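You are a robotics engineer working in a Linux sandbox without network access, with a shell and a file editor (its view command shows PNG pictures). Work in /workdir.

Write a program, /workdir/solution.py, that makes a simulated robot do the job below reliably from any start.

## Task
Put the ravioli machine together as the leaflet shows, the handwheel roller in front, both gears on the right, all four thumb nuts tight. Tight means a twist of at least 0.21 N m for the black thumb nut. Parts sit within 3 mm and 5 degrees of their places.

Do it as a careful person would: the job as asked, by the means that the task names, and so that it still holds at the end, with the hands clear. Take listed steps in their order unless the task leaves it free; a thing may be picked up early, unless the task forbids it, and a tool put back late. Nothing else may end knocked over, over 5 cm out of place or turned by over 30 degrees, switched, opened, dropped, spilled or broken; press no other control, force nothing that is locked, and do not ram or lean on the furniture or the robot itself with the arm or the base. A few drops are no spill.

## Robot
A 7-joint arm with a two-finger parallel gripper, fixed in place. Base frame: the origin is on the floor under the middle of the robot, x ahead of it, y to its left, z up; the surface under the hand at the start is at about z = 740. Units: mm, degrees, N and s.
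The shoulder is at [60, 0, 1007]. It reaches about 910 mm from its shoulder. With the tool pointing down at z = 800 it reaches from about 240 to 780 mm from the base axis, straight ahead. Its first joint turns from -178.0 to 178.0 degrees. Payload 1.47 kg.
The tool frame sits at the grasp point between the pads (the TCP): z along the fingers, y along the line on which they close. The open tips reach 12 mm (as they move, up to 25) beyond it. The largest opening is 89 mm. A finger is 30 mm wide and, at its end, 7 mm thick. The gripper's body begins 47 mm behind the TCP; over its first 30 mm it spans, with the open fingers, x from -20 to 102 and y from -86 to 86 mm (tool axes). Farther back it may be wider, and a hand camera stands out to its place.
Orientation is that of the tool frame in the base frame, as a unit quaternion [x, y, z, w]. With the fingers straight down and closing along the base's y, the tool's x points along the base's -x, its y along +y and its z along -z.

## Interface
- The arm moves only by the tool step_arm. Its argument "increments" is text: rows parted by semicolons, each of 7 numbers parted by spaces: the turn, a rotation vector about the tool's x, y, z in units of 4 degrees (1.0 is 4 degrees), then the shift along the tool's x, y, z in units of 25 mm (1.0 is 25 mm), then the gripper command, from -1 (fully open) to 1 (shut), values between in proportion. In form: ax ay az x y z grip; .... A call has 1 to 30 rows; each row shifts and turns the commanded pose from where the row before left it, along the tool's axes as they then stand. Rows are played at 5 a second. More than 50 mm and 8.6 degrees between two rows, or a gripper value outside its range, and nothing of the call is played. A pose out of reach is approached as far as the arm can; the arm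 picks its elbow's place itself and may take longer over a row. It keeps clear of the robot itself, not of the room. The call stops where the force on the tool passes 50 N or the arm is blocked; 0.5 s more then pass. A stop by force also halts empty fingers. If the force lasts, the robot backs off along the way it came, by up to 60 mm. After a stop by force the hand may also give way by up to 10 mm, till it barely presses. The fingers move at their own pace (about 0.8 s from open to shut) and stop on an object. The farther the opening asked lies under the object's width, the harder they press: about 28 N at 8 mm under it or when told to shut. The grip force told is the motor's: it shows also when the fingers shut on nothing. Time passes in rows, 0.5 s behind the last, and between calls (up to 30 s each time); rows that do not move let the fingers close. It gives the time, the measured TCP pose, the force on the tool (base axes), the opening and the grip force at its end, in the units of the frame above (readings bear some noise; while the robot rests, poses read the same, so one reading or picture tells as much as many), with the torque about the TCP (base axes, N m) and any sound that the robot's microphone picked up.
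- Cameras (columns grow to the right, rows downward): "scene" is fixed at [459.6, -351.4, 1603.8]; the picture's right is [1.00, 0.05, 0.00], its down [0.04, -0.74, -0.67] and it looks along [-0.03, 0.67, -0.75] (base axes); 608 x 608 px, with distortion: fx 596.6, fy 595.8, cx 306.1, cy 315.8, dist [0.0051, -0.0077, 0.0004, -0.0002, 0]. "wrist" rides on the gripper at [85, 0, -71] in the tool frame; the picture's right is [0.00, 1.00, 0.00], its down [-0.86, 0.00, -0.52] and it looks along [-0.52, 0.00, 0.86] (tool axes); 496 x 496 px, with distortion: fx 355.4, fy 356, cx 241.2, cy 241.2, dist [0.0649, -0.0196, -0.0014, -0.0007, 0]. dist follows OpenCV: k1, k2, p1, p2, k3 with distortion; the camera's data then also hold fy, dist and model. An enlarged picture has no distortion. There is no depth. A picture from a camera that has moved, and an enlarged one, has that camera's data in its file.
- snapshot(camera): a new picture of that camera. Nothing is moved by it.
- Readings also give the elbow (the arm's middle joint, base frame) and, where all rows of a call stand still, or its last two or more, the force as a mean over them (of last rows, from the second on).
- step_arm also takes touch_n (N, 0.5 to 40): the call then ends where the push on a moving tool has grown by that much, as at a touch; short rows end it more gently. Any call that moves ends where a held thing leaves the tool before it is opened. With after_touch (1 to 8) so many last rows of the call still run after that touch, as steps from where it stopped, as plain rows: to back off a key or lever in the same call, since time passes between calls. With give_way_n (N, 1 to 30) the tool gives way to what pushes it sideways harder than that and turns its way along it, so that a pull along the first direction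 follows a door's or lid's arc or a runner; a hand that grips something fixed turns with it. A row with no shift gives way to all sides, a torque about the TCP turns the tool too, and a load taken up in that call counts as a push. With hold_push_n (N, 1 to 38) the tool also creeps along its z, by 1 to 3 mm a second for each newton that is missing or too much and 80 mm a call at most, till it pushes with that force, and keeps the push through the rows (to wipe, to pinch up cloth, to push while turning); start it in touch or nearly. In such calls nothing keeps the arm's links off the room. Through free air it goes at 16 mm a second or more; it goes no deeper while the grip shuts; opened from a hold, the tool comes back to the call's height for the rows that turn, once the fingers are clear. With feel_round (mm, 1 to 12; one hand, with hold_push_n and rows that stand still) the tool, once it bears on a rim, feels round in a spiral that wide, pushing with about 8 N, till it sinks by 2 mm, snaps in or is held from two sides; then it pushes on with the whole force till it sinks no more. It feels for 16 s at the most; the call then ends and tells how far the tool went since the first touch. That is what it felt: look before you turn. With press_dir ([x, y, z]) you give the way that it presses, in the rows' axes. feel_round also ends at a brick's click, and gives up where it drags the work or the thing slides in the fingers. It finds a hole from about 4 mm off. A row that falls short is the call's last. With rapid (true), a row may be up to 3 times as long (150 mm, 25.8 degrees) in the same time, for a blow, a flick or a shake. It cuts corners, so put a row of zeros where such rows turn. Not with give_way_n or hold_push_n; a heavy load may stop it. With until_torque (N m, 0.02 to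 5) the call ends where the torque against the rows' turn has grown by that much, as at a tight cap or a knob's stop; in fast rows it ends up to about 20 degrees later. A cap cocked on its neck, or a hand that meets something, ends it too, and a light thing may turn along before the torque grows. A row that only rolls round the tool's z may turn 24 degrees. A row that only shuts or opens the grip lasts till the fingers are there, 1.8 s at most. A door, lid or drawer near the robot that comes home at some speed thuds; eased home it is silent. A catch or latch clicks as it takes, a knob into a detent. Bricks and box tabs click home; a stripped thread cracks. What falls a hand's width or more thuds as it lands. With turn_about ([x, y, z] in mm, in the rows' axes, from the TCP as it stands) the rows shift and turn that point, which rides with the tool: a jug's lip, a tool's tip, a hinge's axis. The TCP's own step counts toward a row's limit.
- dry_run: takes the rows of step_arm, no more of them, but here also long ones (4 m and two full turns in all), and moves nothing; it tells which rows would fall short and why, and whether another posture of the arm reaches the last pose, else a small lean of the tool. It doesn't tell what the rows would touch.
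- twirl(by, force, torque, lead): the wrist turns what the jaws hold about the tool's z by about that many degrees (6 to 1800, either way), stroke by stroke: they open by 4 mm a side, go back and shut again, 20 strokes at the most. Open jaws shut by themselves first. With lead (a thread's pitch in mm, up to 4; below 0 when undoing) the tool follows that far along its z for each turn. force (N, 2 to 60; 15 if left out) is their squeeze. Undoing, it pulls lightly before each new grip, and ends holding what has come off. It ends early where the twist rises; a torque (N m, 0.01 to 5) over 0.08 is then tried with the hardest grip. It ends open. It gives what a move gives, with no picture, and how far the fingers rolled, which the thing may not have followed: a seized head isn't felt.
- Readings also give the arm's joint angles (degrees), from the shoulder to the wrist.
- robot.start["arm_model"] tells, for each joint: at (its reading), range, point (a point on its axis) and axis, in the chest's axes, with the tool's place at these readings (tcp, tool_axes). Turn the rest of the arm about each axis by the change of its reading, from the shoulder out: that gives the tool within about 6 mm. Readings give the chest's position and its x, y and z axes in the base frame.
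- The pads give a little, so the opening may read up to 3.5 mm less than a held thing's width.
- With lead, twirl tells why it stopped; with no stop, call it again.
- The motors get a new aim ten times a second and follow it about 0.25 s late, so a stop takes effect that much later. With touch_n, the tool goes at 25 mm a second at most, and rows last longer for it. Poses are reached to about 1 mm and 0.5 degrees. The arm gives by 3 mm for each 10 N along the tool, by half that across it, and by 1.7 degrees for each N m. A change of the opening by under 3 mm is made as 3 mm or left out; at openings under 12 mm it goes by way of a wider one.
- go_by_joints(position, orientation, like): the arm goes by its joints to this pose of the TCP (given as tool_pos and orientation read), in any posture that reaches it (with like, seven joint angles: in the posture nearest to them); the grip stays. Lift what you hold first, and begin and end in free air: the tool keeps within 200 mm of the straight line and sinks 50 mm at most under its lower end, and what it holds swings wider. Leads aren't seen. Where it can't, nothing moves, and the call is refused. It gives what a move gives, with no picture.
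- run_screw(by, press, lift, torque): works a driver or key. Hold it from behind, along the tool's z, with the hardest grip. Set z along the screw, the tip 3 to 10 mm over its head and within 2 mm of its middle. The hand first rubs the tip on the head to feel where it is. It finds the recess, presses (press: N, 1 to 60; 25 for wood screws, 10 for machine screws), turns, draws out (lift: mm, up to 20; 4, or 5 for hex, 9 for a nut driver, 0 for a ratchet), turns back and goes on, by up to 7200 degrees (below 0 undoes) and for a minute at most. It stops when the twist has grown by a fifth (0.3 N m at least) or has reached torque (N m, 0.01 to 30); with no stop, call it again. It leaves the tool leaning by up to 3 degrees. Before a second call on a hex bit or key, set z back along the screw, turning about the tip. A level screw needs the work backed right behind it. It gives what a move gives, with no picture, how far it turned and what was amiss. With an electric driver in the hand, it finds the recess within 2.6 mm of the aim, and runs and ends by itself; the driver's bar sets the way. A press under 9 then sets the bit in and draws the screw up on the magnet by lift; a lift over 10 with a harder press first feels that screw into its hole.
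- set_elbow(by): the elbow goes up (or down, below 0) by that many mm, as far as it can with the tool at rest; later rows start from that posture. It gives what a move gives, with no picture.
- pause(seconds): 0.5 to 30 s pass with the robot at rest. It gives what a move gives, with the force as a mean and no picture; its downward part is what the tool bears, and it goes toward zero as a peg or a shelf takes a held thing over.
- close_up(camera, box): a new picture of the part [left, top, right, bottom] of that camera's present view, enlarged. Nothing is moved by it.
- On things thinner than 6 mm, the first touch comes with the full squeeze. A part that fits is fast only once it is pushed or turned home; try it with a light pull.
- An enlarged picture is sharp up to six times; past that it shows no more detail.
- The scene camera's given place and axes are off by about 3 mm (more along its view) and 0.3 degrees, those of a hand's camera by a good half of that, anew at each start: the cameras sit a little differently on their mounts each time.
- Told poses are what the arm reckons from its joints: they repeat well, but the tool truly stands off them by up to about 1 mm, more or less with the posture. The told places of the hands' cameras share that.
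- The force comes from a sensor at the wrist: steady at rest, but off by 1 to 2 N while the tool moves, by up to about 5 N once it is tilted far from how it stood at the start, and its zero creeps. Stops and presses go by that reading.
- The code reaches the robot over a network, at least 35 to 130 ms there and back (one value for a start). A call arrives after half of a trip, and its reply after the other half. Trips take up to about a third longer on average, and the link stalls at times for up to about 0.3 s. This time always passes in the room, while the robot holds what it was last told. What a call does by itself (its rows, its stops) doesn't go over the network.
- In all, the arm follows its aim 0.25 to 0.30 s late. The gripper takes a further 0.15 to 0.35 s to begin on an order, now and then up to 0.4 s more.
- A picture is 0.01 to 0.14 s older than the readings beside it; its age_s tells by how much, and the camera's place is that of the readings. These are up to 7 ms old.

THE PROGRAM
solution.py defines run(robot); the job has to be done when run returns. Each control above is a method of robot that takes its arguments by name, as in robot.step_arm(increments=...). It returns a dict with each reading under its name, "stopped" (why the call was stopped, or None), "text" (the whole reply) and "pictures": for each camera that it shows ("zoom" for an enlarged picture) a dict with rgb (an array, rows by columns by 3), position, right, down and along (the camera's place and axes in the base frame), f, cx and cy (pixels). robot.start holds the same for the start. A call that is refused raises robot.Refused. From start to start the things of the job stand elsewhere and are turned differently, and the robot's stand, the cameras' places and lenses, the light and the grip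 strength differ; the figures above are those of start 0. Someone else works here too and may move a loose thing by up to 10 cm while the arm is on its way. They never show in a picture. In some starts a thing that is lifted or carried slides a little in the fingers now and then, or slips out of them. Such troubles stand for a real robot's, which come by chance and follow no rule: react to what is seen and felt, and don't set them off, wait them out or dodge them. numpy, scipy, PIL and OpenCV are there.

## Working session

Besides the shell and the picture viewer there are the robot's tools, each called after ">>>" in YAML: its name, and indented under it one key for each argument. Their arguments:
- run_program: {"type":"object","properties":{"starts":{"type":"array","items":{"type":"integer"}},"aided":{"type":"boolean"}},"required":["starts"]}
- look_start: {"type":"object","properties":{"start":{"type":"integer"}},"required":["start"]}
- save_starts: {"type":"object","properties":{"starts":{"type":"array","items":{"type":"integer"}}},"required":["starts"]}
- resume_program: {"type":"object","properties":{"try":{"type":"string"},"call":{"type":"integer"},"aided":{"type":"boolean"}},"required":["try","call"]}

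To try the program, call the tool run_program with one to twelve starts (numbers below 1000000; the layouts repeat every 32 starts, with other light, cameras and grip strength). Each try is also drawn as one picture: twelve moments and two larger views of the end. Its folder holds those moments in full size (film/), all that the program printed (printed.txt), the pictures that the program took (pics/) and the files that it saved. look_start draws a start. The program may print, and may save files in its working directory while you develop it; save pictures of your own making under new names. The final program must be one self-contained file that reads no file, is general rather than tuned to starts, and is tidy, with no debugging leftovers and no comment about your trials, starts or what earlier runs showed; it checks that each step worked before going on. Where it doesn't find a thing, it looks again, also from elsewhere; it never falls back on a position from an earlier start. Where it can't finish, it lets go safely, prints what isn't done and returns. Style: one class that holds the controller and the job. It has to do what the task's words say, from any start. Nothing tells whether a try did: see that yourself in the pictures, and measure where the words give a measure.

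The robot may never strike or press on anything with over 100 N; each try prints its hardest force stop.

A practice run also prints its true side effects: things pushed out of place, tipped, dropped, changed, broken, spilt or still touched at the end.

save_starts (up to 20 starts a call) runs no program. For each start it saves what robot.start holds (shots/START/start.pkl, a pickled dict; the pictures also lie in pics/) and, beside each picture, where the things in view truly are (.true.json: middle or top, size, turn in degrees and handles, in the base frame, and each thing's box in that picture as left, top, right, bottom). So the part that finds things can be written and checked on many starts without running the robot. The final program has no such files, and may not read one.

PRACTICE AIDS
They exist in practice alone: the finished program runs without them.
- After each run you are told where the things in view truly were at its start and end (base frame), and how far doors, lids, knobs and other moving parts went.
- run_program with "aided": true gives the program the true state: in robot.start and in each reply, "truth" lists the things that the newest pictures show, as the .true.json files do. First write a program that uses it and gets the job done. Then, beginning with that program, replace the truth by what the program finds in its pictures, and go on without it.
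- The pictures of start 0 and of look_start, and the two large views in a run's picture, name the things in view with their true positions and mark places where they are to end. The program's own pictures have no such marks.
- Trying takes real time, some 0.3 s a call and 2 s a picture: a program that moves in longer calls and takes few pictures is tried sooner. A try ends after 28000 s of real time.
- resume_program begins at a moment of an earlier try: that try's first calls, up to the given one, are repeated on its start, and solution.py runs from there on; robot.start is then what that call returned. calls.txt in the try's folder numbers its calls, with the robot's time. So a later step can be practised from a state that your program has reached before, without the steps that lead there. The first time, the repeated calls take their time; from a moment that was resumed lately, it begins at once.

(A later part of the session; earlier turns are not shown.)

>>> run_program:
  starts: [16,17,18,19,20,21,22,23,24,25,26,27]

```text
start 16: the program ran to its end; ended at 1566 s after 387 calls; force stops 0; side effects: none; picture: runs/037_start16/film.png
truly, at the start (base frame, mm): white lower bearing middle [11.0, 691.0, 751.0], turned 109.0 degrees; blue upper bearing middle [439.0, 703.0, 751.0], turned -100.0 degrees; white lower bearing middle [234.0, 452.0, 751.0], turned 65.0 degrees; blue upper bearing middle [158.0, 317.0, 751.0], turned 62.0 degrees; white lower bearing middle [138.0, 450.0, 751.0], turned 30.0 degrees; blue upper bearing middle [12.0, 496.0, 751.0], turned -167.0 degrees; white lower bearing middle [461.0, 502.0, 751.0], turned -84.0 degrees; blue upper bearing middle [183.0, 397.0, 751.0], turned 169.0 degrees; handwheel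 roller middle [210.0, 581.0, 776.0], turned -48.0 degrees; plain roller middle [280.0, 623.0, 776.0], turned -48.0 degrees; catch pan middle [629.0, -44.0, 750.0], turned -121.0 degrees; yellow finger guard middle [632.0, 121.0, 771.0], turned -46.0 degrees; clamp bar middle [548.0, 256.0, 754.0], turned -59.0 degrees; yellow finger guard middle [661.0, 148.0, 771.0], turned -46.0 degrees; clamp bar middle [479.0, 83.0, 754.0], turned -23.0 degrees; filling hopper middle [797.0, 176.0, 772.0], turned -71.0 degrees
truly, at the end (base frame, mm): white lower bearing middle [466.0, 274.0, 827.0], turned 135.0 degrees; blue upper bearing middle [466.0, 275.0, 849.0], turned -44.0 degrees; white lower bearing middle [503.0, 312.0, 827.0], turned -45.0 degrees; blue upper bearing middle [503.0, 313.0, 849.0], turned -45.0 degrees; white lower bearing middle [383.0, 432.0, 827.0], turned -45.0 degrees; blue upper bearing middle [383.0, 433.0, 849.0], turned 135.0 degrees; white lower bearing middle [345.0, 395.0, 827.0], turned -45.0 degrees; blue upper bearing middle [345.0, 396.0, 849.0], turned 135.0 degrees; handwheel roller middle [400.0, 341.0, 838.0], turned -45.0 degrees; plain roller middle [448.0, 368.0, 838.0], turned -45.0 degrees; catch pan middle [424.0, 355.0, 758.0], turned -45.0 degrees; yellow finger guard middle [467.0, 395.0, 833.0], turned -45.0 degrees; clamp bar middle [484.0, 293.0, 874.0], turned -45.0 degrees; yellow finger guard middle [383.0, 311.0, 833.0], turned -45.0 degrees; clamp bar middle [365.0, 414.0, 874.0], turned -45.0 degrees; filling hopper middle [425.0, 354.0, 904.0], turned -45.0 degrees
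Setback: the fingers missed the white bearing.
The machine is put together.

start 17: the program ran to its end; ended at 1743 s after 436 calls; force stops 0; side effects: none; picture: runs/037_start17/film.png
truly, at the start (base frame, mm): white lower bearing middle [152.0, 480.0, 751.0], turned 29.0 degrees; blue upper bearing middle [166.0, 783.0, 751.0], turned -172.0 degrees; white lower bearing middle [247.0, 545.0, 751.0], turned 128.0 degrees; blue upper bearing middle [389.0, 772.0, 751.0], turned 113.0 degrees; white lower bearing middle [-4.0, 712.0, 751.0], turned -120.0 degrees; blue upper bearing middle [459.0, 630.0, 751.0], turned 32.0 degrees; white lower bearing middle [50.0, 544.0, 751.0], turned -61.0 degrees; blue upper bearing middle [199.0, 584.0, 751.0], turned -64.0 degrees; handwheel roller middle [259.0, 653.0, 776.0], turned -42.0 degrees; plain roller middle [324.0, 702.0, 776.0], turned -42.0 degrees; catch pan middle [696.0, 68.0, 750.0], turned 136.0 degrees; yellow finger guard middle [678.0, 247.0, 771.0], turned -48.0 degrees; clamp bar middle [479.0, 219.0, 754.0], turned -36.0 degrees; yellow finger guard middle [708.0, 274.0, 771.0], turned -48.0 degrees; clamp bar middle [563.0, 137.0, 754.0], turned -46.0 degrees; filling hopper middle [788.0, 405.0, 772.0], turned -141.0 degrees
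truly, at the end (base frame, mm): white lower bearing middle [381.0, 501.0, 827.0], turned -45.0 degrees; blue upper bearing middle [381.0, 501.0, 849.0], turned 135.0 degrees; white lower bearing middle [418.0, 539.0, 827.0], turned 135.0 degrees; blue upper bearing middle [539.0, 418.0, 849.0], turned 136.0 degrees; white lower bearing middle [501.0, 381.0, 827.0], turned -45.0 degrees; blue upper bearing middle [501.0, 381.0, 849.0], turned -45.0 degrees; white lower bearing middle [538.0, 419.0, 827.0], turned -45.0 degrees; blue upper bearing middle [418.0, 539.0, 849.0], turned -45.0 degrees; handwheel roller middle [436.0, 447.0, 838.0], turned -45.0 degrees; plain roller middle [483.0, 473.0, 838.0], turned -45.0 degrees; catch pan middle [459.0, 461.0, 758.0], turned -45.0 degrees; yellow finger guard middle [502.0, 502.0, 833.0], turned 135.0 degrees; clamp bar middle [520.0, 400.0, 874.0], turned -45.0 degrees; yellow finger guard middle [417.0, 417.0, 833.0], turned -45.0 degrees; clamp bar middle [400.0, 520.0, 874.0], turned -45.0 degrees; filling hopper middle [460.0, 460.0, 904.0], turned -45.0 degrees
Setback: the bar slipped out of the fingers.
The machine is put together.

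start 18: the program ran to its end; ended at 1522 s after 389 calls; force stops 0; side effects: none; picture: runs/037_start18/film.png
truly, at the start (base frame, mm): white lower bearing middle [127.0, 607.0, 751.0], turned 132.0 degrees; blue upper bearing middle [130.0, 407.0, 751.0], turned 137.0 degrees; white lower bearing middle [-26.0, 727.0, 751.0], turned 15.0 degrees; blue upper bearing middle [299.0, 337.0, 751.0], turned -32.0 degrees; white lower bearing middle [143.0, 537.0, 751.0], turned -93.0 degrees; blue upper bearing middle [271.0, 471.0, 751.0], turned -138.0 degrees; white lower bearing middle [120.0, 468.0, 751.0], turned -67.0 degrees; blue upper bearing middle [358.0, 597.0, 751.0], turned -20.0 degrees; handwheel roller middle [181.0, 662.0, 776.0], turned -37.0 degrees; plain roller middle [241.0, 717.0, 776.0], turned -37.0 degrees; catch pan middle [638.0, 28.0, 750.0], turned 100.0 degrees; yellow finger guard middle [646.0, 248.0, 771.0], turned -54.0 degrees; clamp bar middle [502.0, 272.0, 754.0], turned -58.0 degrees; yellow finger guard middle [678.0, 272.0, 771.0], turned -54.0 degrees; clamp bar middle [535.0, 156.0, 754.0], turned -26.0 degrees; filling hopper middle [828.0, 297.0, 772.0], turned 95.0 degrees
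truly, at the end (base frame, mm): white lower bearing middle [383.0, 503.0, 827.0], turned 135.0 degrees; blue upper bearing middle [345.0, 466.0, 849.0], turned 135.0 degrees; white lower bearing middle [465.0, 346.0, 827.0], turned -45.0 degrees; blue upper bearing middle [465.0, 346.0, 849.0], turned -45.0 degrees; white lower bearing middle [503.0, 383.0, 827.0], turned -45.0 degrees; blue upper bearing middle [503.0, 383.0, 849.0], turned 135.0 degrees; white lower bearing middle [346.0, 465.0, 827.0], turned -45.0 degrees; blue upper bearing middle [383.0, 503.0, 849.0], turned -45.0 degrees; handwheel roller middle [401.0, 410.0, 838.0], turned -45.0 degrees; plain roller middle [448.0, 438.0, 838.0], turned -45.0 degrees; catch pan middle [424.0, 426.0, 758.0], turned -45.0 degrees; yellow finger guard middle [466.0, 467.0, 833.0], turned 135.0 degrees; clamp bar middle [484.0, 365.0, 874.0], turned -45.0 degrees; yellow finger guard middle [382.0, 381.0, 833.0], turned 135.0 degrees; clamp bar middle [364.0, 485.0, 874.0], turned -45.0 degrees; filling hopper middle [424.0, 425.0, 904.0], turned 135.0 degrees
Setback: the fingers missed the bar.
Setback: the bar is not where it was.
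The machine is put together.

start 19: the program ran to its end; ended at 859 s after 200 calls; force stops 0; side effects: none; picture: runs/037_start19/film.png
truly, at the start (base frame, mm): white lower bearing middle [378.0, 523.0, 751.0], turned -146.0 degrees; blue upper bearing middle [102.0, 654.0, 751.0], turned -152.0 degrees; white lower bearing middle [225.0, 453.0, 751.0], turned -165.0 degrees; blue upper bearing middle [551.0, 551.0, 751.0], turned 66.0 degrees; white lower bearing middle [269.0, 530.0, 751.0], turned -158.0 degrees; blue upper bearing middle [363.0, 290.0, 751.0], turned 80.0 degrees; white lower bearing middle [166.0, 607.0, 751.0], turned -158.0 degrees; blue upper bearing middle [188.0, 538.0, 751.0], turned 132.0 degrees; handwheel roller middle [294.0, 691.0, 776.0], turned -34.0 degrees; plain roller middle [351.0, 749.0, 776.0], turned -34.0 degrees; catch pan middle [632.0, 67.0, 750.0], turned -63.0 degrees; yellow finger guard middle [713.0, 189.0, 771.0], turned -45.0 degrees; clamp bar middle [500.0, 203.0, 754.0], turned -56.0 degrees; yellow finger guard middle [741.0, 218.0, 771.0], turned -45.0 degrees; clamp bar middle [555.0, 179.0, 754.0], turned -44.0 degrees; filling hopper middle [806.0, 285.0, 772.0], turned 143.0 degrees
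truly, at the end (base frame, mm): white lower bearing middle [536.0, 346.0, 827.0], turned 135.0 degrees; blue upper bearing middle [102.0, 654.0, 751.0], turned -152.0 degrees; white lower bearing middle [416.0, 466.0, 827.0], turned 135.0 degrees; blue upper bearing middle [551.0, 551.0, 751.0], turned 66.0 degrees; white lower bearing middle [574.0, 383.0, 827.0], turned 135.0 degrees; blue upper bearing middle [363.0, 290.0, 751.0], turned 80.0 degrees; white lower bearing middle [454.0, 503.0, 827.0], turned 135.0 degrees; blue upper bearing middle [188.0, 538.0, 751.0], turned 132.0 degrees; handwheel roller middle [294.0, 691.0, 776.0], turned -34.0 degrees; plain roller middle [351.0, 749.0, 776.0], turned -34.0 degrees; catch pan middle [495.0, 426.0, 758.0], turned -45.0 degrees; yellow finger guard middle [713.0, 189.0, 771.0], turned -45.0 degrees; clamp bar middle [500.0, 203.0, 754.0], turned -56.0 degrees; yellow finger guard middle [741.0, 218.0, 771.0], turned -45.0 degrees; clamp bar middle [555.0, 179.0, 754.0], turned -44.0 degrees; filling hopper middle [806.0, 285.0, 772.0], turned 143.0 degrees
Setback: the white bearing slipped out of the fingers.
Setback: no plain roller lies where the hand can take it.
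Setback: no plain roller lies where the hand can take it.
Setback: no plain roller lies where the hand can take it.
Setback: no plain roller lies where the hand can take it.
Setback: no plain roller lies where the hand can take it.
Setback: no plain roller lies where the hand can take it.
Setback: no plain roller lies where the hand can take it.
Setback: no plain roller lies where the hand can take it.
Setback: no plain roller lies where the hand can take it.
Setback: no plain roller lies where the hand can take it.
Setback: no plain roller lies where the hand can take it.
Setback: no plain roller lies where the hand can take it.
Setback: no plain roller lies where the hand can take it.
Setback: no plain roller lies where the hand can take it.
Giving up: a plain roller could not be put in.
Not done: plain roller, handwheel roller, blue bearing, blue bearing, blue bearing, blue bearing, guard, guard, bar, bar, nut, nut, nut, nut, hopper.

start 20: the program ran to its end; ended at 1947 s after 497 calls; force stops 0; side effects: none; picture: runs/037_start20/film.png
truly, at the start (base frame, mm): white lower bearing middle [193.0, 481.0, 751.0], turned 37.0 degrees; blue upper bearing middle [-5.0, 609.0, 751.0], turned -130.0 degrees; white lower bearing middle [-10.0, 513.0, 751.0], turned -43.0 degrees; blue upper bearing middle [190.0, 380.0, 751.0], turned -51.0 degrees; white lower bearing middle [87.0, 551.0, 751.0], turned -96.0 degrees; blue upper bearing middle [9.0, 688.0, 751.0], turned 106.0 degrees; white lower bearing middle [371.0, 551.0, 751.0], turned -164.0 degrees; blue upper bearing middle [275.0, 339.0, 751.0], turned -131.0 degrees; handwheel roller middle [175.0, 610.0, 776.0], turned -45.0 degrees; plain roller middle [242.0, 656.0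, 776.0], turned -45.0 degrees; catch pan middle [561.0, 31.0, 750.0], turned -179.0 degrees; yellow finger guard middle [591.0, 203.0, 771.0], turned -47.0 degrees; clamp bar middle [461.0, 245.0, 754.0], turned -38.0 degrees; yellow finger guard middle [620.0, 230.0, 771.0], turned -47.0 degrees; clamp bar middle [450.0, 124.0, 754.0], turned -50.0 degrees; filling hopper middle [703.0, 272.0, 772.0], turned -25.0 degrees
truly, at the end (base frame, mm): white lower bearing middle [310.0, 430.0, 827.0], turned -45.0 degrees; blue upper bearing middle [468.0, 348.0, 849.0], turned -45.0 degrees; white lower bearing middle [348.0, 468.0, 827.0], turned -45.0 degrees; blue upper bearing middle [310.0, 430.0, 849.0], turned 135.0 degrees; white lower bearing middle [468.0, 348.0, 827.0], turned 135.0 degrees; blue upper bearing middle [348.0, 468.0, 849.0], turned 135.0 degrees; white lower bearing middle [430.0, 310.0, 827.0], turned 135.0 degrees; blue upper bearing middle [431.0, 310.0, 849.0], turned -45.0 degrees; handwheel roller middle [366.0, 375.0, 838.0], turned -45.0 degrees; plain roller middle [413.0, 402.0, 838.0], turned -45.0 degrees; catch pan middle [388.0, 390.0, 758.0], turned -45.0 degrees; yellow finger guard middle [431.0, 431.0, 833.0], turned 135.0 degrees; clamp bar middle [449.0, 330.0, 874.0], turned -45.0 degrees; yellow finger guard middle [347.0, 346.0, 833.0], turned 135.0 degrees; clamp bar middle [329.0, 448.0, 874.0], turned -45.0 degrees; filling hopper middle [390.0, 389.0, 904.0], turned 135.0 degrees
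Setback: the blue bearing slipped out of the fingers.
Setback: the blue bearing slipped out of the fingers.
Setback: the blue bearing slipped out of the fingers.
Setback: the blue bearing does not sit right.
Setback: the fingers cannot get at the blue bearing.
Setback: the blue bearing slipped out of the fingers.
Setback: the nut does not sit right.
The machine is put together.

start 21: the program ran to its end; ended at 1472 s after 362 calls; force stops 0; side effects: none; picture: runs/037_start21/film.png
truly, at the start (base frame, mm): white lower bearing middle [288.0, 533.0, 751.0], turned 31.0 degrees; blue upper bearing middle [244.0, 602.0, 751.0], turned -118.0 degrees; white lower bearing middle [174.0, 640.0, 751.0], turned -19.0 degrees; blue upper bearing middle [242.0, 499.0, 751.0], turned -108.0 degrees; white lower bearing middle [304.0, 450.0, 751.0], turned -9.0 degrees; blue upper bearing middle [386.0, 366.0, 751.0], turned 95.0 degrees; white lower bearing middle [168.0, 541.0, 751.0], turned 122.0 degrees; blue upper bearing middle [153.0, 770.0, 751.0], turned 123.0 degrees; handwheel roller middle [350.0, 617.0, 776.0], turned -40.0 degrees; plain roller middle [412.0, 669.0, 776.0], turned -40.0 degrees; catch pan middle [782.0, 18.0, 750.0], turned -108.0 degrees; yellow finger guard middle [665.0, 273.0, 771.0], turned -39.0 degrees; clamp bar middle [483.0, 286.0, 754.0], turned 53.0 degrees; yellow finger guard middle [691.0, 304.0, 771.0], turned -39.0 degrees; clamp bar middle [608.0, 114.0, 754.0], turned 123.0 degrees; filling hopper middle [687.0, 402.0, 772.0], turned 136.0 degrees
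truly, at the end (base frame, mm): white lower bearing middle [536.0, 346.0, 827.0], turned -45.0 degrees; blue upper bearing middle [453.0, 504.0, 849.0], turned 136.0 degrees; white lower bearing middle [454.0, 503.0, 827.0], turned -45.0 degrees; blue upper bearing middle [416.0, 466.0, 849.0], turned -45.0 degrees; white lower bearing middle [574.0, 383.0, 827.0], turned -45.0 degrees; blue upper bearing middle [574.0, 383.0, 849.0], turned 135.0 degrees; white lower bearing middle [416.0, 466.0, 827.0], turned 135.0 degrees; blue upper bearing middle [537.0, 346.0, 849.0], turned 135.0 degrees; handwheel roller middle [471.0, 411.0, 838.0], turned -45.0 degrees; plain roller middle [519.0, 438.0, 838.0], turned -45.0 degrees; catch pan middle [494.0, 426.0, 758.0], turned -45.0 degrees; yellow finger guard middle [537.0, 467.0, 833.0], turned -45.0 degrees; clamp bar middle [555.0, 364.0, 874.0], turned -44.0 degrees; yellow finger guard middle [453.0, 382.0, 833.0], turned -45.0 degrees; clamp bar middle [435.0, 485.0, 874.0], turned 135.0 degrees; filling hopper middle [495.0, 425.0, 904.0], turned 135.0 degrees
The machine is put together.

start 22: the program ran to its end; ended at 1528 s after 388 calls; force stops 1, the hardest at 87 N; side effects: none; picture: runs/037_start22/film.png
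truly, at the start (base frame, mm): white lower bearing middle [58.0, 549.0, 751.0], turned -74.0 degrees; blue upper bearing middle [331.0, 441.0, 751.0], turned 70.0 degrees; white lower bearing middle [225.0, 382.0, 751.0], turned -131.0 degrees; blue upper bearing middle [125.0, 630.0, 751.0], turned -103.0 degrees; white lower bearing middle [219.0, 541.0, 751.0], turned -154.0 degrees; blue upper bearing middle [465.0, 472.0, 751.0], turned 26.0 degrees; white lower bearing middle [589.0, 457.0, 751.0], turned 87.0 degrees; blue upper bearing middle [126.0, 494.0, 751.0], turned -18.0 degrees; handwheel roller middle [333.0, 584.0, 776.0], turned -49.0 degrees; plain roller middle [403.0, 625.0, 776.0], turned -49.0 degrees; catch pan middle [817.0, -104.0, 750.0], turned -107.0 degrees; yellow finger guard middle [711.0, 81.0, 771.0], turned -52.0 degrees; clamp bar middle [555.0, 90.0, 754.0], turned -46.0 degrees; yellow finger guard middle [742.0, 105.0, 771.0], turned -52.0 degrees; clamp bar middle [599.0, 12.0, 754.0], turned -63.0 degrees; filling hopper middle [893.0, 199.0, 772.0], turned 27.0 degrees
truly, at the end (base frame, mm): white lower bearing middle [451.0, 359.0, 827.0], turned -45.0 degrees; blue upper bearing middle [609.0, 277.0, 849.0], turned -45.0 degrees; white lower bearing middle [610.0, 277.0, 827.0], turned 135.0 degrees; blue upper bearing middle [451.0, 360.0, 849.0], turned 135.0 degrees; blue upper bearing middle [572.0, 240.0, 849.0], turned -45.0 degrees; white lower bearing middle [571.0, 239.0, 827.0], turned 135.0 degrees; blue upper bearing middle [489.0, 397.0, 849.0], turned -45.0 degrees; handwheel roller middle [506.0, 305.0, 838.0], turned -45.0 degrees; plain roller middle [554.0, 333.0, 838.0], turned -45.0 degrees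; catch pan middle [530.0, 320.0, 758.0], turned -45.0 degrees; yellow finger guard middle [572.0, 362.0, 833.0], turned -45.0 degrees; clamp bar middle [591.0, 258.0, 874.0], turned -45.0 degrees; yellow finger guard middle [488.0, 275.0, 833.0], turned -45.0 degrees; clamp bar middle [471.0, 379.0, 874.0], turned -45.0 degrees; filling hopper middle [531.0, 319.0, 904.0], turned -45.0 degrees; black thumb nut middle [633.0, 301.0, 881.0], turned -149.0 degrees
Setback: the force on the tool passed its limit at 87 N (the readings are from after the stop); the commanded pose is now the measured one.
The machine is put together.

start 23: the program ran to its end; ended at 1543 s after 391 calls; force stops 0; side effects: none; picture: runs/037_start23/film.png
truly, at the start (base frame, mm): white lower bearing middle [181.0, 484.0, 751.0], turned 28.0 degrees; blue upper bearing middle [114.0, 555.0, 751.0], turned 15.0 degrees; white lower bearing middle [412.0, 597.0, 751.0], turned 133.0 degrees; blue upper bearing middle [246.0, 559.0, 751.0], turned -114.0 degrees; white lower bearing middle [320.0, 526.0, 751.0], turned -3.0 degrees; blue upper bearing middle [397.0, 749.0, 751.0], turned -136.0 degrees; white lower bearing middle [28.0, 707.0, 751.0], turned -22.0 degrees; blue upper bearing middle [431.0, 312.0, 751.0], turned -44.0 degrees; handwheel roller middle [246.0, 680.0, 776.0], turned -45.0 degrees; plain roller middle [313.0, 727.0, 776.0], turned -45.0 degrees; catch pan middle [810.0, 102.0, 750.0], turned -64.0 degrees; yellow finger guard middle [620.0, 271.0, 771.0], turned -46.0 degrees; clamp bar middle [361.0, 241.0, 754.0], turned 42.0 degrees; yellow finger guard middle [649.0, 299.0, 771.0], turned -46.0 degrees; clamp bar middle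 [552.0, 194.0, 754.0], turned 170.0 degrees; filling hopper middle [626.0, 456.0, 772.0], turned -64.0 degrees
truly, at the end (base frame, mm): white lower bearing middle [418.0, 539.0, 827.0], turned -45.0 degrees; blue upper bearing middle [418.0, 538.0, 849.0], turned -45.0 degrees; white lower bearing middle [501.0, 381.0, 827.0], turned -45.0 degrees; blue upper bearing middle [381.0, 501.0, 849.0], turned 135.0 degrees; white lower bearing middle [381.0, 501.0, 827.0], turned -45.0 degrees; blue upper bearing middle [501.0, 381.0, 849.0], turned 135.0 degrees; white lower bearing middle [539.0, 418.0, 827.0], turned -45.0 degrees; blue upper bearing middle [539.0, 418.0, 849.0], turned -45.0 degrees; handwheel roller middle [436.0, 446.0, 838.0], turned -45.0 degrees; plain roller middle [483.0, 474.0, 838.0], turned -45.0 degrees; catch pan middle [461.0, 461.0, 758.0], turned -45.0 degrees; yellow finger guard middle [502.0, 502.0, 833.0], turned 135.0 degrees; clamp bar middle [520.0, 400.0, 874.0], turned 135.0 degrees; yellow finger guard middle [418.0, 417.0, 833.0], turned 135.0 degrees; clamp bar middle [399.0, 520.0, 874.0], turned 135.0 degrees; filling hopper middle [459.0, 460.0, 904.0], turned -45.0 degrees
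The machine is put together.

start 24: the program ran to its end; ended at 1494 s after 388 calls; force stops 0; side effects: none; picture: runs/037_start24/film.png
truly, at the start (base frame, mm): white lower bearing middle [97.0, 626.0, 751.0], turned -48.0 degrees; blue upper bearing middle [142.0, 534.0, 751.0], turned 148.0 degrees; white lower bearing middle [88.0, 483.0, 751.0], turned -52.0 degrees; blue upper bearing middle [357.0, 319.0, 751.0], turned 134.0 degrees; white lower bearing middle [395.0, 495.0, 751.0], turned 88.0 degrees; blue upper bearing middle [330.0, 250.0, 751.0], turned -58.0 degrees; white lower bearing middle [197.0, 424.0, 751.0], turned 13.0 degrees; blue upper bearing middle [186.0, 495.0, 751.0], turned 46.0 degrees; handwheel roller middle [274.0, 608.0, 776.0], turned -35.0 degrees; plain roller middle [332.0, 665.0, 776.0], turned -35.0 degrees; catch pan middle [633.0, 24.0, 750.0], turned 50.0 degrees; yellow finger guard middle [666.0, 166.0, 771.0], turned -44.0 degrees; clamp bar middle [533.0, 116.0, 754.0], turned 119.0 degrees; yellow finger guard middle [694.0, 194.0, 771.0], turned -44.0 degrees; clamp bar middle [830.0, 225.0, 754.0], turned 107.0 degrees; filling hopper middle [672.0, 368.0, 772.0], turned -70.0 degrees
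truly, at the end (base frame, mm): white lower bearing middle [416.0, 395.0, 827.0], turned -45.0 degrees; blue upper bearing middle [454.0, 432.0, 849.0], turned 135.0 degrees; white lower bearing middle [574.0, 312.0, 827.0], turned -45.0 degrees; blue upper bearing middle [537.0, 275.0, 849.0], turned 135.0 degrees; white lower bearing middle [536.0, 275.0, 827.0], turned -45.0 degrees; blue upper bearing middle [416.0, 395.0, 849.0], turned -45.0 degrees; white lower bearing middle [453.0, 433.0, 827.0], turned -45.0 degrees; blue upper bearing middle [574.0, 312.0, 849.0], turned -44.0 degrees; handwheel roller middle [471.0, 341.0, 838.0], turned -45.0 degrees; plain roller middle [520.0, 366.0, 838.0], turned -45.0 degrees; catch pan middle [495.0, 356.0, 758.0], turned -45.0 degrees; yellow finger guard middle [538.0, 396.0, 833.0], turned -45.0 degrees; clamp bar middle [435.0, 414.0, 874.0], turned 135.0 degrees; yellow finger guard middle [453.0, 311.0, 833.0], turned -45.0 degrees; clamp bar middle [556.0, 294.0, 874.0], turned 135.0 degrees; filling hopper middle [495.0, 353.0, 904.0], turned -45.0 degrees
Setback: it found no way there; nothing moved.
The machine is put together.

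start 25: the program ran to its end; ended at 1504 s after 373 calls; force stops 0; side effects: none; picture: runs/037_start25/film.png
truly, at the start (base frame, mm): white lower bearing middle [521.0, 413.0, 751.0], turned 41.0 degrees; blue upper bearing middle [474.0, 342.0, 751.0], turned 32.0 degrees; white lower bearing middle [429.0, 279.0, 751.0], turned 93.0 degrees; blue upper bearing middle [724.0, 243.0, 751.0], turned -66.0 degrees; white lower bearing middle [368.0, 395.0, 751.0], turned 41.0 degrees; blue upper bearing middle [420.0, 203.0, 751.0], turned -108.0 degrees; white lower bearing middle [408.0, 129.0, 751.0], turned 172.0 degrees; blue upper bearing middle [364.0, 326.0, 751.0], turned -48.0 degrees; handwheel roller middle [563.0, 219.0, 776.0], turned -89.0 degrees; plain roller middle [643.0, 206.0, 776.0], turned -89.0 degrees; catch pan middle [415.0, -454.0, 750.0], turned -136.0 degrees; yellow finger guard middle [545.0, -350.0, 771.0], turned -90.0 degrees; clamp bar middle [400.0, -264.0, 754.0], turned 138.0 degrees; yellow finger guard middle [585.0, -350.0, 771.0], turned -90.0 degrees; clamp bar middle [606.0, -219.0, 754.0], turned -96.0 degrees; filling hopper middle [657.0, -393.0, 772.0], turned -99.0 degrees
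truly, at the end (base frame, mm): white lower bearing middle [576.0, -135.0, 827.0], turned -90.0 degrees; blue upper bearing middle [576.0, -135.0, 849.0], turned -90.0 degrees; white lower bearing middle [577.0, 35.0, 827.0], turned 90.0 degrees; blue upper bearing middle [523.0, -135.0, 849.0], turned -90.0 degrees; white lower bearing middle [524.0, 35.0, 827.0], turned -90.0 degrees; blue upper bearing middle [524.0, 35.0, 849.0], turned -89.0 degrees; white lower bearing middle [523.0, -135.0, 827.0], turned 90.0 degrees; blue upper bearing middle [577.0, 35.0, 849.0], turned -90.0 degrees; handwheel roller middle [524.0, -43.0, 838.0], turned -90.0 degrees; plain roller middle [576.0, -58.0, 838.0], turned -90.0 degrees; catch pan middle [551.0, -49.0, 758.0], turned -90.0 degrees; yellow finger guard middle [610.0, -51.0, 833.0], turned -90.0 degrees; clamp bar middle [549.0, -135.0, 874.0], turned 90.0 degrees; yellow finger guard middle [490.0, -51.0, 833.0], turned -90.0 degrees; clamp bar middle [550.0, 35.0, 874.0], turned -90.0 degrees; filling hopper middle [550.0, -49.0, 904.0], turned -90.0 degrees
Setback: the fingers missed the white bearing.
The machine is put together.

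start 26: the program ran to its end; ended at 1457 s after 370 calls; force stops 0; side effects: none; picture: runs/037_start26/film.png
truly, at the start (base frame, mm): white lower bearing middle [189.0, 278.0, 751.0], turned 19.0 degrees; blue upper bearing middle [98.0, 472.0, 751.0], turned 88.0 degrees; white lower bearing middle [184.0, 492.0, 751.0], turned 175.0 degrees; blue upper bearing middle [152.0, 363.0, 751.0], turned -72.0 degrees; white lower bearing middle [334.0, 253.0, 751.0], turned 45.0 degrees; blue upper bearing middle [42.0, 443.0, 751.0], turned -2.0 degrees; white lower bearing middle [6.0, 566.0, 751.0], turned 162.0 degrees; blue upper bearing middle [611.0, 365.0, 751.0], turned 116.0 degrees; handwheel roller middle [254.0, 550.0, 776.0], turned -50.0 degrees; plain roller middle [325.0, 590.0, 776.0], turned -50.0 degrees; catch pan middle [648.0, -60.0, 750.0], turned -36.0 degrees; yellow finger guard middle [641.0, 112.0, 771.0], turned -40.0 degrees; clamp bar middle [475.0, 87.0, 754.0], turned 145.0 degrees; yellow finger guard middle [667.0, 142.0, 771.0], turned -40.0 degrees; clamp bar middle [549.0, 21.0, 754.0], turned -44.0 degrees; filling hopper middle [825.0, 147.0, 772.0], turned 156.0 degrees
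truly, at the end (base frame, mm): white lower bearing middle [501.0, 239.0, 827.0], turned -45.0 degrees; blue upper bearing middle [501.0, 240.0, 849.0], turned 135.0 degrees; blue upper bearing middle [539.0, 277.0, 849.0], turned -45.0 degrees; white lower bearing middle [539.0, 277.0, 827.0], turned 135.0 degrees; blue upper bearing middle [380.0, 360.0, 849.0], turned -45.0 degrees; white lower bearing middle [380.0, 360.0, 827.0], turned 135.0 degrees; blue upper bearing middle [419.0, 397.0, 849.0], turned 135.0 degrees; handwheel roller middle [435.0, 305.0, 838.0], turned -45.0 degrees; plain roller middle [483.0, 332.0, 838.0], turned -45.0 degrees; catch pan middle [459.0, 320.0, 758.0], turned -45.0 degrees; yellow finger guard middle [501.0, 361.0, 833.0], turned -45.0 degrees; clamp bar middle [520.0, 258.0, 874.0], turned 135.0 degrees; yellow finger guard middle [418.0, 275.0, 833.0], turned -45.0 degrees; clamp bar middle [400.0, 378.0, 874.0], turned -45.0 degrees; filling hopper middle [460.0, 318.0, 904.0], turned 135.0 degrees; black thumb nut middle [442.0, 421.0, 881.0], turned -53.0 degrees
The machine is put together.

start 27: the program ran to its end; ended at 1608 s after 393 calls; force stops 0; side effects: none; picture: runs/037_start27/film.png
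truly, at the start (base frame, mm): white lower bearing middle [149.0, 487.0, 751.0], turned 103.0 degrees; blue upper bearing middle [232.0, 368.0, 751.0], turned -28.0 degrees; white lower bearing middle [274.0, 414.0, 751.0], turned 118.0 degrees; blue upper bearing middle [174.0, 436.0, 751.0], turned 125.0 degrees; white lower bearing middle [390.0, 383.0, 751.0], turned 172.0 degrees; blue upper bearing middle [534.0, 485.0, 751.0], turned 94.0 degrees; white lower bearing middle [346.0, 242.0, 751.0], turned -130.0 degrees; blue upper bearing middle [235.0, 487.0, 751.0], turned 89.0 degrees; handwheel roller middle [339.0, 542.0, 776.0], turned -45.0 degrees; plain roller middle [406.0, 588.0, 776.0], turned -45.0 degrees; catch pan middle [707.0, -58.0, 750.0], turned -52.0 degrees; yellow finger guard middle [728.0, 109.0, 771.0], turned -30.0 degrees; clamp bar middle [485.0, 66.0, 754.0], turned 39.0 degrees; yellow finger guard middle [747.0, 144.0, 771.0], turned -30.0 degrees; clamp bar middle [609.0, 117.0, 754.0], turned 43.0 degrees; filling hopper middle [780.0, 245.0, 772.0], turned -29.0 degrees
truly, at the end (base frame, mm): white lower bearing middle [451.0, 359.0, 827.0], turned 135.0 degrees; blue upper bearing middle [489.0, 397.0, 849.0], turned -45.0 degrees; white lower bearing middle [489.0, 397.0, 827.0], turned 135.0 degrees; blue upper bearing middle [451.0, 360.0, 849.0], turned 135.0 degrees; white lower bearing middle [572.0, 239.0, 827.0], turned 135.0 degrees; blue upper bearing middle [572.0, 239.0, 849.0], turned 135.0 degrees; white lower bearing middle [609.0, 277.0, 827.0], turned -45.0 degrees; blue upper bearing middle [610.0, 277.0, 849.0], turned 135.0 degrees; handwheel roller middle [506.0, 305.0, 838.0], turned -45.0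 degrees; plain roller middle [554.0, 332.0, 838.0], turned -45.0 degrees; catch pan middle [530.0, 320.0, 758.0], turned -45.0 degrees; yellow finger guard middle [572.0, 361.0, 833.0], turned -45.0 degrees; clamp bar middle [591.0, 258.0, 874.0], turned 135.0 degrees; yellow finger guard middle [488.0, 275.0, 833.0], turned -45.0 degrees; clamp bar middle [470.0, 378.0, 874.0], turned 135.0 degrees; filling hopper middle [531.0, 319.0, 904.0], turned -45.0 degrees
The machine is put together.
```

```bash
cd /workdir; ls runs/037_start22 runs/037_start22/film; ls runs/037_start22/pics | wc -l; head -5 runs/037_start22/calls.txt | cut -c1-250; grep -n -B9 -A4 "limit" runs/037_start22/calls.txt | cut -c1-330
```

```text
runs/037_start22:
calls.txt
film
film.png
pics
printed.txt
solution.py

runs/037_start22/film:
00_0s.png
01_62s.png
02_96s.png
03_145s.png
04_219s.png
05_304s.png
06_376s.png
07_519s.png
08_784s.png
09_1139s.png
10_1266s.png
11_1528s.png
170
1 0.1 s snapshot
2 3.1 s go_by_joints
3 3.1 s snapshot
4 5.9 s go_by_joints
5 5.9 s snapshot
```

```bash
cd /workdir; cp my/stub_solution.py solution.py; cat solution.py
```

```text
import sys; sys.path.insert(0,'/workdir/my')
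import core, devrun
run = devrun.make(core, quick=0, wall=4500)
```

>>> run_program:
  starts: [19,20,22,24]
  aided: true

```text
start 19: the program ran to its end; ended at 823 s after 218 calls; force stops 0; side effects: none; picture: runs/038_start19/film.png
truly, at the start (base frame, mm): white lower bearing middle [378.0, 523.0, 751.0], turned -146.0 degrees; blue upper bearing middle [102.0, 654.0, 751.0], turned -152.0 degrees; white lower bearing middle [225.0, 453.0, 751.0], turned -165.0 degrees; blue upper bearing middle [551.0, 551.0, 751.0], turned 66.0 degrees; white lower bearing middle [269.0, 530.0, 751.0], turned -158.0 degrees; blue upper bearing middle [363.0, 290.0, 751.0], turned 80.0 degrees; white lower bearing middle [166.0, 607.0, 751.0], turned -158.0 degrees; blue upper bearing middle [188.0, 538.0, 751.0], turned 132.0 degrees; handwheel roller middle [294.0, 691.0, 776.0], turned -34.0 degrees; plain roller middle [351.0, 749.0, 776.0], turned -34.0 degrees; catch pan middle [632.0, 67.0, 750.0], turned -63.0 degrees; yellow finger guard middle [713.0, 189.0, 771.0], turned -45.0 degrees; clamp bar middle [500.0, 203.0, 754.0], turned -56.0 degrees; yellow finger guard middle [741.0, 218.0, 771.0], turned -45.0 degrees; clamp bar middle [555.0, 179.0, 754.0], turned -44.0 degrees; filling hopper middle [806.0, 285.0, 772.0], turned 143.0 degrees
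truly, at the end (base frame, mm): white lower bearing middle [574.0, 383.0, 827.0], turned -45.0 degrees; blue upper bearing middle [96.0, 563.0, 751.0], turned -144.0 degrees; white lower bearing middle [454.0, 503.0, 827.0], turned 135.0 degrees; blue upper bearing middle [551.0, 551.0, 751.0], turned 66.0 degrees; white lower bearing middle [416.0, 466.0, 827.0], turned 135.0 degrees; blue upper bearing middle [363.0, 290.0, 751.0], turned 80.0 degrees; white lower bearing middle [536.0, 346.0, 827.0], turned 135.0 degrees; blue upper bearing middle [188.0, 538.0, 751.0], turned 132.0 degrees; handwheel roller middle [294.0, 691.0, 776.0], turned -34.0 degrees; plain roller middle [351.0, 749.0, 776.0], turned -34.0 degrees; catch pan middle [494.0, 426.0, 758.0], turned -45.0 degrees; yellow finger guard middle [713.0, 189.0, 771.0], turned -45.0 degrees; clamp bar middle [500.0, 203.0, 754.0], turned -56.0 degrees; yellow finger guard middle [741.0, 218.0, 771.0], turned -45.0 degrees; clamp bar middle [555.0, 179.0, 754.0], turned -44.0 degrees; filling hopper middle [806.0, 285.0, 772.0], turned 143.0 degrees

start 20: the program ran to its end; ended at 1653 s after 414 calls; force stops 0; side effects: none; picture: runs/038_start20/film.png
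truly, at the start (base frame, mm): white lower bearing middle [193.0, 481.0, 751.0], turned 37.0 degrees; blue upper bearing middle [-5.0, 609.0, 751.0], turned -130.0 degrees; white lower bearing middle [-10.0, 513.0, 751.0], turned -43.0 degrees; blue upper bearing middle [190.0, 380.0, 751.0], turned -51.0 degrees; white lower bearing middle [87.0, 551.0, 751.0], turned -96.0 degrees; blue upper bearing middle [9.0, 688.0, 751.0], turned 106.0 degrees; white lower bearing middle [371.0, 551.0, 751.0], turned -164.0 degrees; blue upper bearing middle [275.0, 339.0, 751.0], turned -131.0 degrees; handwheel roller middle [175.0, 610.0, 776.0], turned -45.0 degrees; plain roller middle [242.0, 656.0, 776.0], turned -45.0 degrees; catch pan middle [561.0, 31.0, 750.0], turned -179.0 degrees; yellow finger guard middle [591.0, 203.0, 771.0], turned -47.0 degrees; clamp bar middle [461.0, 245.0, 754.0], turned -38.0 degrees; yellow finger guard middle [620.0, 230.0, 771.0], turned -47.0 degrees; clamp bar middle [450.0, 124.0, 754.0], turned -50.0 degrees; filling hopper middle [703.0, 272.0, 772.0], turned -25.0 degrees
truly, at the end (base frame, mm): white lower bearing middle [310.0, 431.0, 827.0], turned -45.0 degrees; blue upper bearing middle [347.0, 468.0, 849.0], turned 135.0 degrees; white lower bearing middle [347.0, 468.0, 827.0], turned -45.0 degrees; blue upper bearing middle [468.0, 348.0, 849.0], turned 135.0 degrees; white lower bearing middle [468.0, 348.0, 827.0], turned 135.0 degrees; blue upper bearing middle [310.0, 430.0, 849.0], turned 136.0 degrees; white lower bearing middle [430.0, 310.0, 827.0], turned 135.0 degrees; blue upper bearing middle [430.0, 310.0, 849.0], turned -45.0 degrees; handwheel roller middle [365.0, 376.0, 838.0], turned -45.0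 degrees; plain roller middle [413.0, 402.0, 838.0], turned -45.0 degrees; catch pan middle [389.0, 391.0, 758.0], turned -45.0 degrees; yellow finger guard middle [431.0, 431.0, 833.0], turned 135.0 degrees; clamp bar middle [449.0, 329.0, 874.0], turned -45.0 degrees; yellow finger guard middle [347.0, 346.0, 833.0], turned 135.0 degrees; clamp bar middle [329.0, 450.0, 874.0], turned -45.0 degrees; filling hopper middle [390.0, 389.0, 904.0], turned 135.0 degrees

start 22: the program ran to its end; ended at 1587 s after 398 calls; force stops 0; side effects: none; picture: runs/038_start22/film.png
truly, at the start (base frame, mm): white lower bearing middle [58.0, 549.0, 751.0], turned -74.0 degrees; blue upper bearing middle [331.0, 441.0, 751.0], turned 70.0 degrees; white lower bearing middle [225.0, 382.0, 751.0], turned -131.0 degrees; blue upper bearing middle [125.0, 630.0, 751.0], turned -103.0 degrees; white lower bearing middle [219.0, 541.0, 751.0], turned -154.0 degrees; blue upper bearing middle [465.0, 472.0, 751.0], turned 26.0 degrees; white lower bearing middle [589.0, 457.0, 751.0], turned 87.0 degrees; blue upper bearing middle [126.0, 494.0, 751.0], turned -18.0 degrees; handwheel roller middle [333.0, 584.0, 776.0], turned -49.0 degrees; plain roller middle [403.0, 625.0, 776.0], turned -49.0 degrees; catch pan middle [817.0, -104.0, 750.0], turned -107.0 degrees; yellow finger guard middle [711.0, 81.0, 771.0], turned -52.0 degrees; clamp bar middle [555.0, 90.0, 754.0], turned -46.0 degrees; yellow finger guard middle [742.0, 105.0, 771.0], turned -52.0 degrees; clamp bar middle [599.0, 12.0, 754.0], turned -63.0 degrees; filling hopper middle [893.0, 199.0, 772.0], turned 27.0 degrees
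truly, at the end (base frame, mm): white lower bearing middle [451.0, 360.0, 827.0], turned -45.0 degrees; blue upper bearing middle [609.0, 277.0, 849.0], turned -45.0 degrees; white lower bearing middle [609.0, 277.0, 827.0], turned 135.0 degrees; blue upper bearing middle [451.0, 359.0, 849.0], turned 135.0 degrees; blue upper bearing middle [571.0, 239.0, 849.0], turned -45.0 degrees; white lower bearing middle [571.0, 239.0, 827.0], turned 135.0 degrees; blue upper bearing middle [489.0, 397.0, 849.0], turned -45.0 degrees; handwheel roller middle [506.0, 305.0, 838.0], turned -45.0 degrees; plain roller middle [554.0, 332.0, 838.0], turned -45.0 degrees; catch pan middle [531.0, 320.0, 758.0], turned -45.0 degrees; yellow finger guard middle [573.0, 361.0, 833.0], turned -45.0 degrees; clamp bar middle [590.0, 258.0, 874.0], turned -45.0 degrees; yellow finger guard middle [488.0, 276.0, 833.0], turned -45.0 degrees; clamp bar middle [471.0, 379.0, 874.0], turned -45.0 degrees; filling hopper middle [531.0, 318.0, 904.0], turned -45.0 degrees; black thumb nut middle [428.0, 336.0, 881.0], turned -150.0 degrees

start 24: the program ran to its end; ended at 1454 s after 365 calls; force stops 0; side effects: none; picture: runs/038_start24/film.png
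truly, at the start (base frame, mm): white lower bearing middle [97.0, 626.0, 751.0], turned -48.0 degrees; blue upper bearing middle [142.0, 534.0, 751.0], turned 148.0 degrees; white lower bearing middle [88.0, 483.0, 751.0], turned -52.0 degrees; blue upper bearing middle [357.0, 319.0, 751.0], turned 134.0 degrees; white lower bearing middle [395.0, 495.0, 751.0], turned 88.0 degrees; blue upper bearing middle [330.0, 250.0, 751.0], turned -58.0 degrees; white lower bearing middle [197.0, 424.0, 751.0], turned 13.0 degrees; blue upper bearing middle [186.0, 495.0, 751.0], turned 46.0 degrees; handwheel roller middle [274.0, 608.0, 776.0], turned -35.0 degrees; plain roller middle [332.0, 665.0, 776.0], turned -35.0 degrees; catch pan middle [633.0, 24.0, 750.0], turned 50.0 degrees; yellow finger guard middle [666.0, 166.0, 771.0], turned -44.0 degrees; clamp bar middle [533.0, 116.0, 754.0], turned 119.0 degrees; yellow finger guard middle [694.0, 194.0, 771.0], turned -44.0 degrees; clamp bar middle [830.0, 225.0, 754.0], turned 107.0 degrees; filling hopper middle [672.0, 368.0, 772.0], turned -70.0 degrees
truly, at the end (base frame, mm): white lower bearing middle [416.0, 395.0, 827.0], turned -45.0 degrees; blue upper bearing middle [454.0, 433.0, 849.0], turned 135.0 degrees; white lower bearing middle [574.0, 312.0, 827.0], turned -45.0 degrees; blue upper bearing middle [536.0, 275.0, 849.0], turned 135.0 degrees; white lower bearing middle [536.0, 275.0, 827.0], turned -45.0 degrees; blue upper bearing middle [416.0, 395.0, 849.0], turned -45.0 degrees; white lower bearing middle [454.0, 433.0, 827.0], turned -45.0 degrees; blue upper bearing middle [574.0, 312.0, 849.0], turned -45.0 degrees; handwheel roller middle [470.0, 341.0, 838.0], turned -45.0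 degrees; plain roller middle [519.0, 368.0, 838.0], turned -45.0 degrees; catch pan middle [495.0, 356.0, 758.0], turned -45.0 degrees; yellow finger guard middle [537.0, 395.0, 833.0], turned -45.0 degrees; clamp bar middle [435.0, 414.0, 874.0], turned 135.0 degrees; yellow finger guard middle [452.0, 312.0, 833.0], turned -45.0 degrees; clamp bar middle [554.0, 294.0, 874.0], turned 135.0 degrees; filling hopper middle [495.0, 353.0, 904.0], turned -45.0 degrees
```

```bash
cd /workdir; ./my/sb 038; ls runs/037_start22/pics | head -6; for r in 037 038; do awk '{c=substr($4,1,2); if(c=="sn")c="P"; else if(c=="go")c="J"; else if(c=="st")c="s"; else c="T"; if(NR%50==1) printf "\n%3d ",NR; printf "%s",c}' runs/${r}_start22/calls.txt; echo; done; grep "^==" runs/038_start22/log.txt | cut -c1-140
```

```text
--- 038_start19
#27 Setback: the pan slipped out of the fingers.
#70 Setback: the white bearing slipped out of the fingers.
#144 Setback: no plain roller lies where the hand can take it.
#215 GIVE UP a plain roller could not be put in
#217 Not done: plain roller, handwheel roller, blue bearing, blue bearing, blue bearing, blue bearing, guard, guard, bar
#217 END robot 823s wall 1201s
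--- 038_start20
#98 Setback: the fingers missed the white bearing.
#251 Setback: the guard is not where it was.
#411 The machine is put together.
#411 END robot 1653s wall 1893s
--- 038_start22
#285 Setback: the fingers missed the nut.
#395 The machine is put together.
#395 END robot 1586s wall 1836s
--- 038_start24
#363 The machine is put together.
#363 END robot 1454s wall 1661s
000_scene.json
000_scene.png
000_wrist.json
000_wrist.png
001_scene.json
001_scene.png

  1 PJPJPJPJPJPJPJPJPJPJPJsPJPJsPJPJPsJPssssJsPsssssJs
 51 sssssssssssPJsPsssJsPssssPJsPsssJsPsssPJssPssssJsP
101 sssPsJsPssssJsPsssPsJssPssssJsPsssPJsPssssJJJsPsss
151 PssJsJsPJPsJPsssJsPsssPJsPsssJsPsssPJsPssssJsPsssP
201 JssPssssJsPsssPJsPsJPssssJsPsssPJsPsJPssssJsPsssPJ
251 sPssssJsPsssPsJssPsssJsPsssPsJssPssssJsPssTTTTssPs
301 JsPssssJsPsTTTTssPssJsPssssJsPsTTTTssPsJsPssssJsPs
351 sssJPsssJsPsTTTTssPJsPssssJsPsssPJsP

  1 PJPJPJPJPJPJPJPJPJPJPJsPJPJsPJPJPsJPssssJsPsssssJs
 51 sssssssssssPJsPsssJsPssssPJsPsssJsPsssPJssPssssJsP
101 ssssPsJsPssssJsPsssPsJssPssssJsPsssPJsPssssJJJsPss
151 sPsJsPsJPsssJsPsssPJsPsssJsPsssssPJsPssssJsPsssPJs
201 sPssssJsPsssPJsPsJPssssJsPsssPJsPsJPssssJsPsssPJsP
251 ssssJsPsssPsJssPsssJsPsssPsJssPssssPJsPJPsJPssssJs
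301 PssTTTTssPsJsPssssJsPsTTTTssPsJPssssJsPssTTTTssPsJ
351 sPssssJsPssssJPsssJsPsTTTTssPJsPssssJsPsssPJsP
== #33 pan -> [0.0 0.0 8.0]  from [501.2 -95.3  -0.0] w3 c0.0 tilt0 | seat drop 0.0 tilt0 (0s cpu)
== #62 white bearing -> [-85.0  26.5  76.0]  from [-378.1  -62.6   -0.0] w25 c0.0 tilt0 | seat drop 0.0 tilt0 (3s cpu)
== #76 white bearing -> [-85.0 -26.5  76.0]  from [-497.9 -170.1    0.0] w25 c0.0 tilt0 | seat drop 0.0 tilt0 (2s cpu)
== #89 white bearing -> [85.0 26.5 76.0]  from [-261.7 -171.4    0.0] w25 c0.0 tilt0 | seat drop 0.0 tilt0 (2s cpu)
== #105 white bearing -> [ 85.0 -26.5  76.0]  from [-56.5 141.3   0.0] w25 c0.0 tilt0 | seat drop 0.0 tilt0 (1s cpu)
== #120 plain roller -> [ 0.0 26.5 98.0]  from [-315.2  127.7   36.0] w52 c0.0 tilt7 | seat drop 0.0 tilt8 (1s cpu)
== #136 handwheel roller -> [  0.0 -26.5  98.0]  from [-321.3   47.3   36.0] w52 c0.0 tilt7 | seat drop 0.0 tilt60 (1s cpu)
== #156 blue bearing -> [-85.0  26.5  98.0]  from [-410.9 -162.2   -0.0] w25 c1.0 tilt0 | seat drop 0.0 tilt0 (4s cpu)
== #169 blue bearing -> [-85.0 -26.5  98.0]  from [-508.4  -66.7    0.0] w25 c1.0 tilt0 | seat drop 4.0 tilt0 (4s cpu)
== #184 blue bearing -> [85.0 26.5 98.0]  from [-227.6  -53.9    0.0] w25 c1.0 tilt0 | seat drop 16.0 tilt0 (3s cpu)
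== #198 blue bearing -> [ 85.0 -26.5  98.0]  from [-155.5   62.9    0.0] w25 c1.8 tilt15 | seat drop 14.5 tilt15 (1s cpu)
== #213 guard -> [ 0.0 60.0 68.0]  from [297.4 -39.9   6.0] w4 c0.5 tilt0 | seat drop 12.0 tilt0 (7s cpu)
== #230 guard -> [  0.0 -60.0  68.0]  from [303.2  -0.1   6.0] w4 c0.5 tilt0 | seat drop 12.0 tilt0 (4s cpu)
== #247 bar -> [-85.0   0.0 120.0]  from [ 265.2 -167.2    0.0] w24 c0.0 tilt0 | seat drop 0.0 tilt0 (0s cpu)
== #261 bar -> [ 85.0   0.0 120.0]  from [ 178.7 -143.3   -0.0] w24 c0.8 tilt15 | seat drop 0.0 tilt15 (0s cpu)
== #276 nut -> [-85.0  60.0 132.0]  from [  99.2 -186.4   -0.0] w27 c0.0 tilt0 | seat drop 0.0 tilt0 (1s cpu)
== #291 nut -> [-85.0  60.0 132.0]  from [ -18.2 -175.6   -0.0] w27 c0.0 tilt0 | seat drop 0.0 tilt0 (1s cpu)
== #310 nut -> [-85.0 -60.0 132.0]  from [ -99.5 -151.3    0.0] w27 c0.0 tilt0 | seat drop 0.0 tilt0 (1s cpu)
== #329 nut -> [ 85.0  60.0 132.0]  from [  14.3 -138.8   -0.0] w27 c0.0 tilt0 | seat drop 0.0 tilt0 (0s cpu)
== #348 nut -> [ 85.0 -60.0 132.0]  from [ 109.1 -109.9   -0.0] w27 c1.5 tilt15 | STAGE drop 0.0 tilt15 (10s cpu)
== #362 nut -> [ 85.0 -60.0 132.0]  from [ 229.6 -154.9   -0.0] w27 c0.0 tilt0 | seat drop 0.0 tilt0 (0s cpu)
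== #379 hopper -> [  0.0   0.0 132.0]  from [342.5 173.5  -0.0] w56 c2.5 tilt45 | seat drop 0.0 tilt45 (0s cpu)
```

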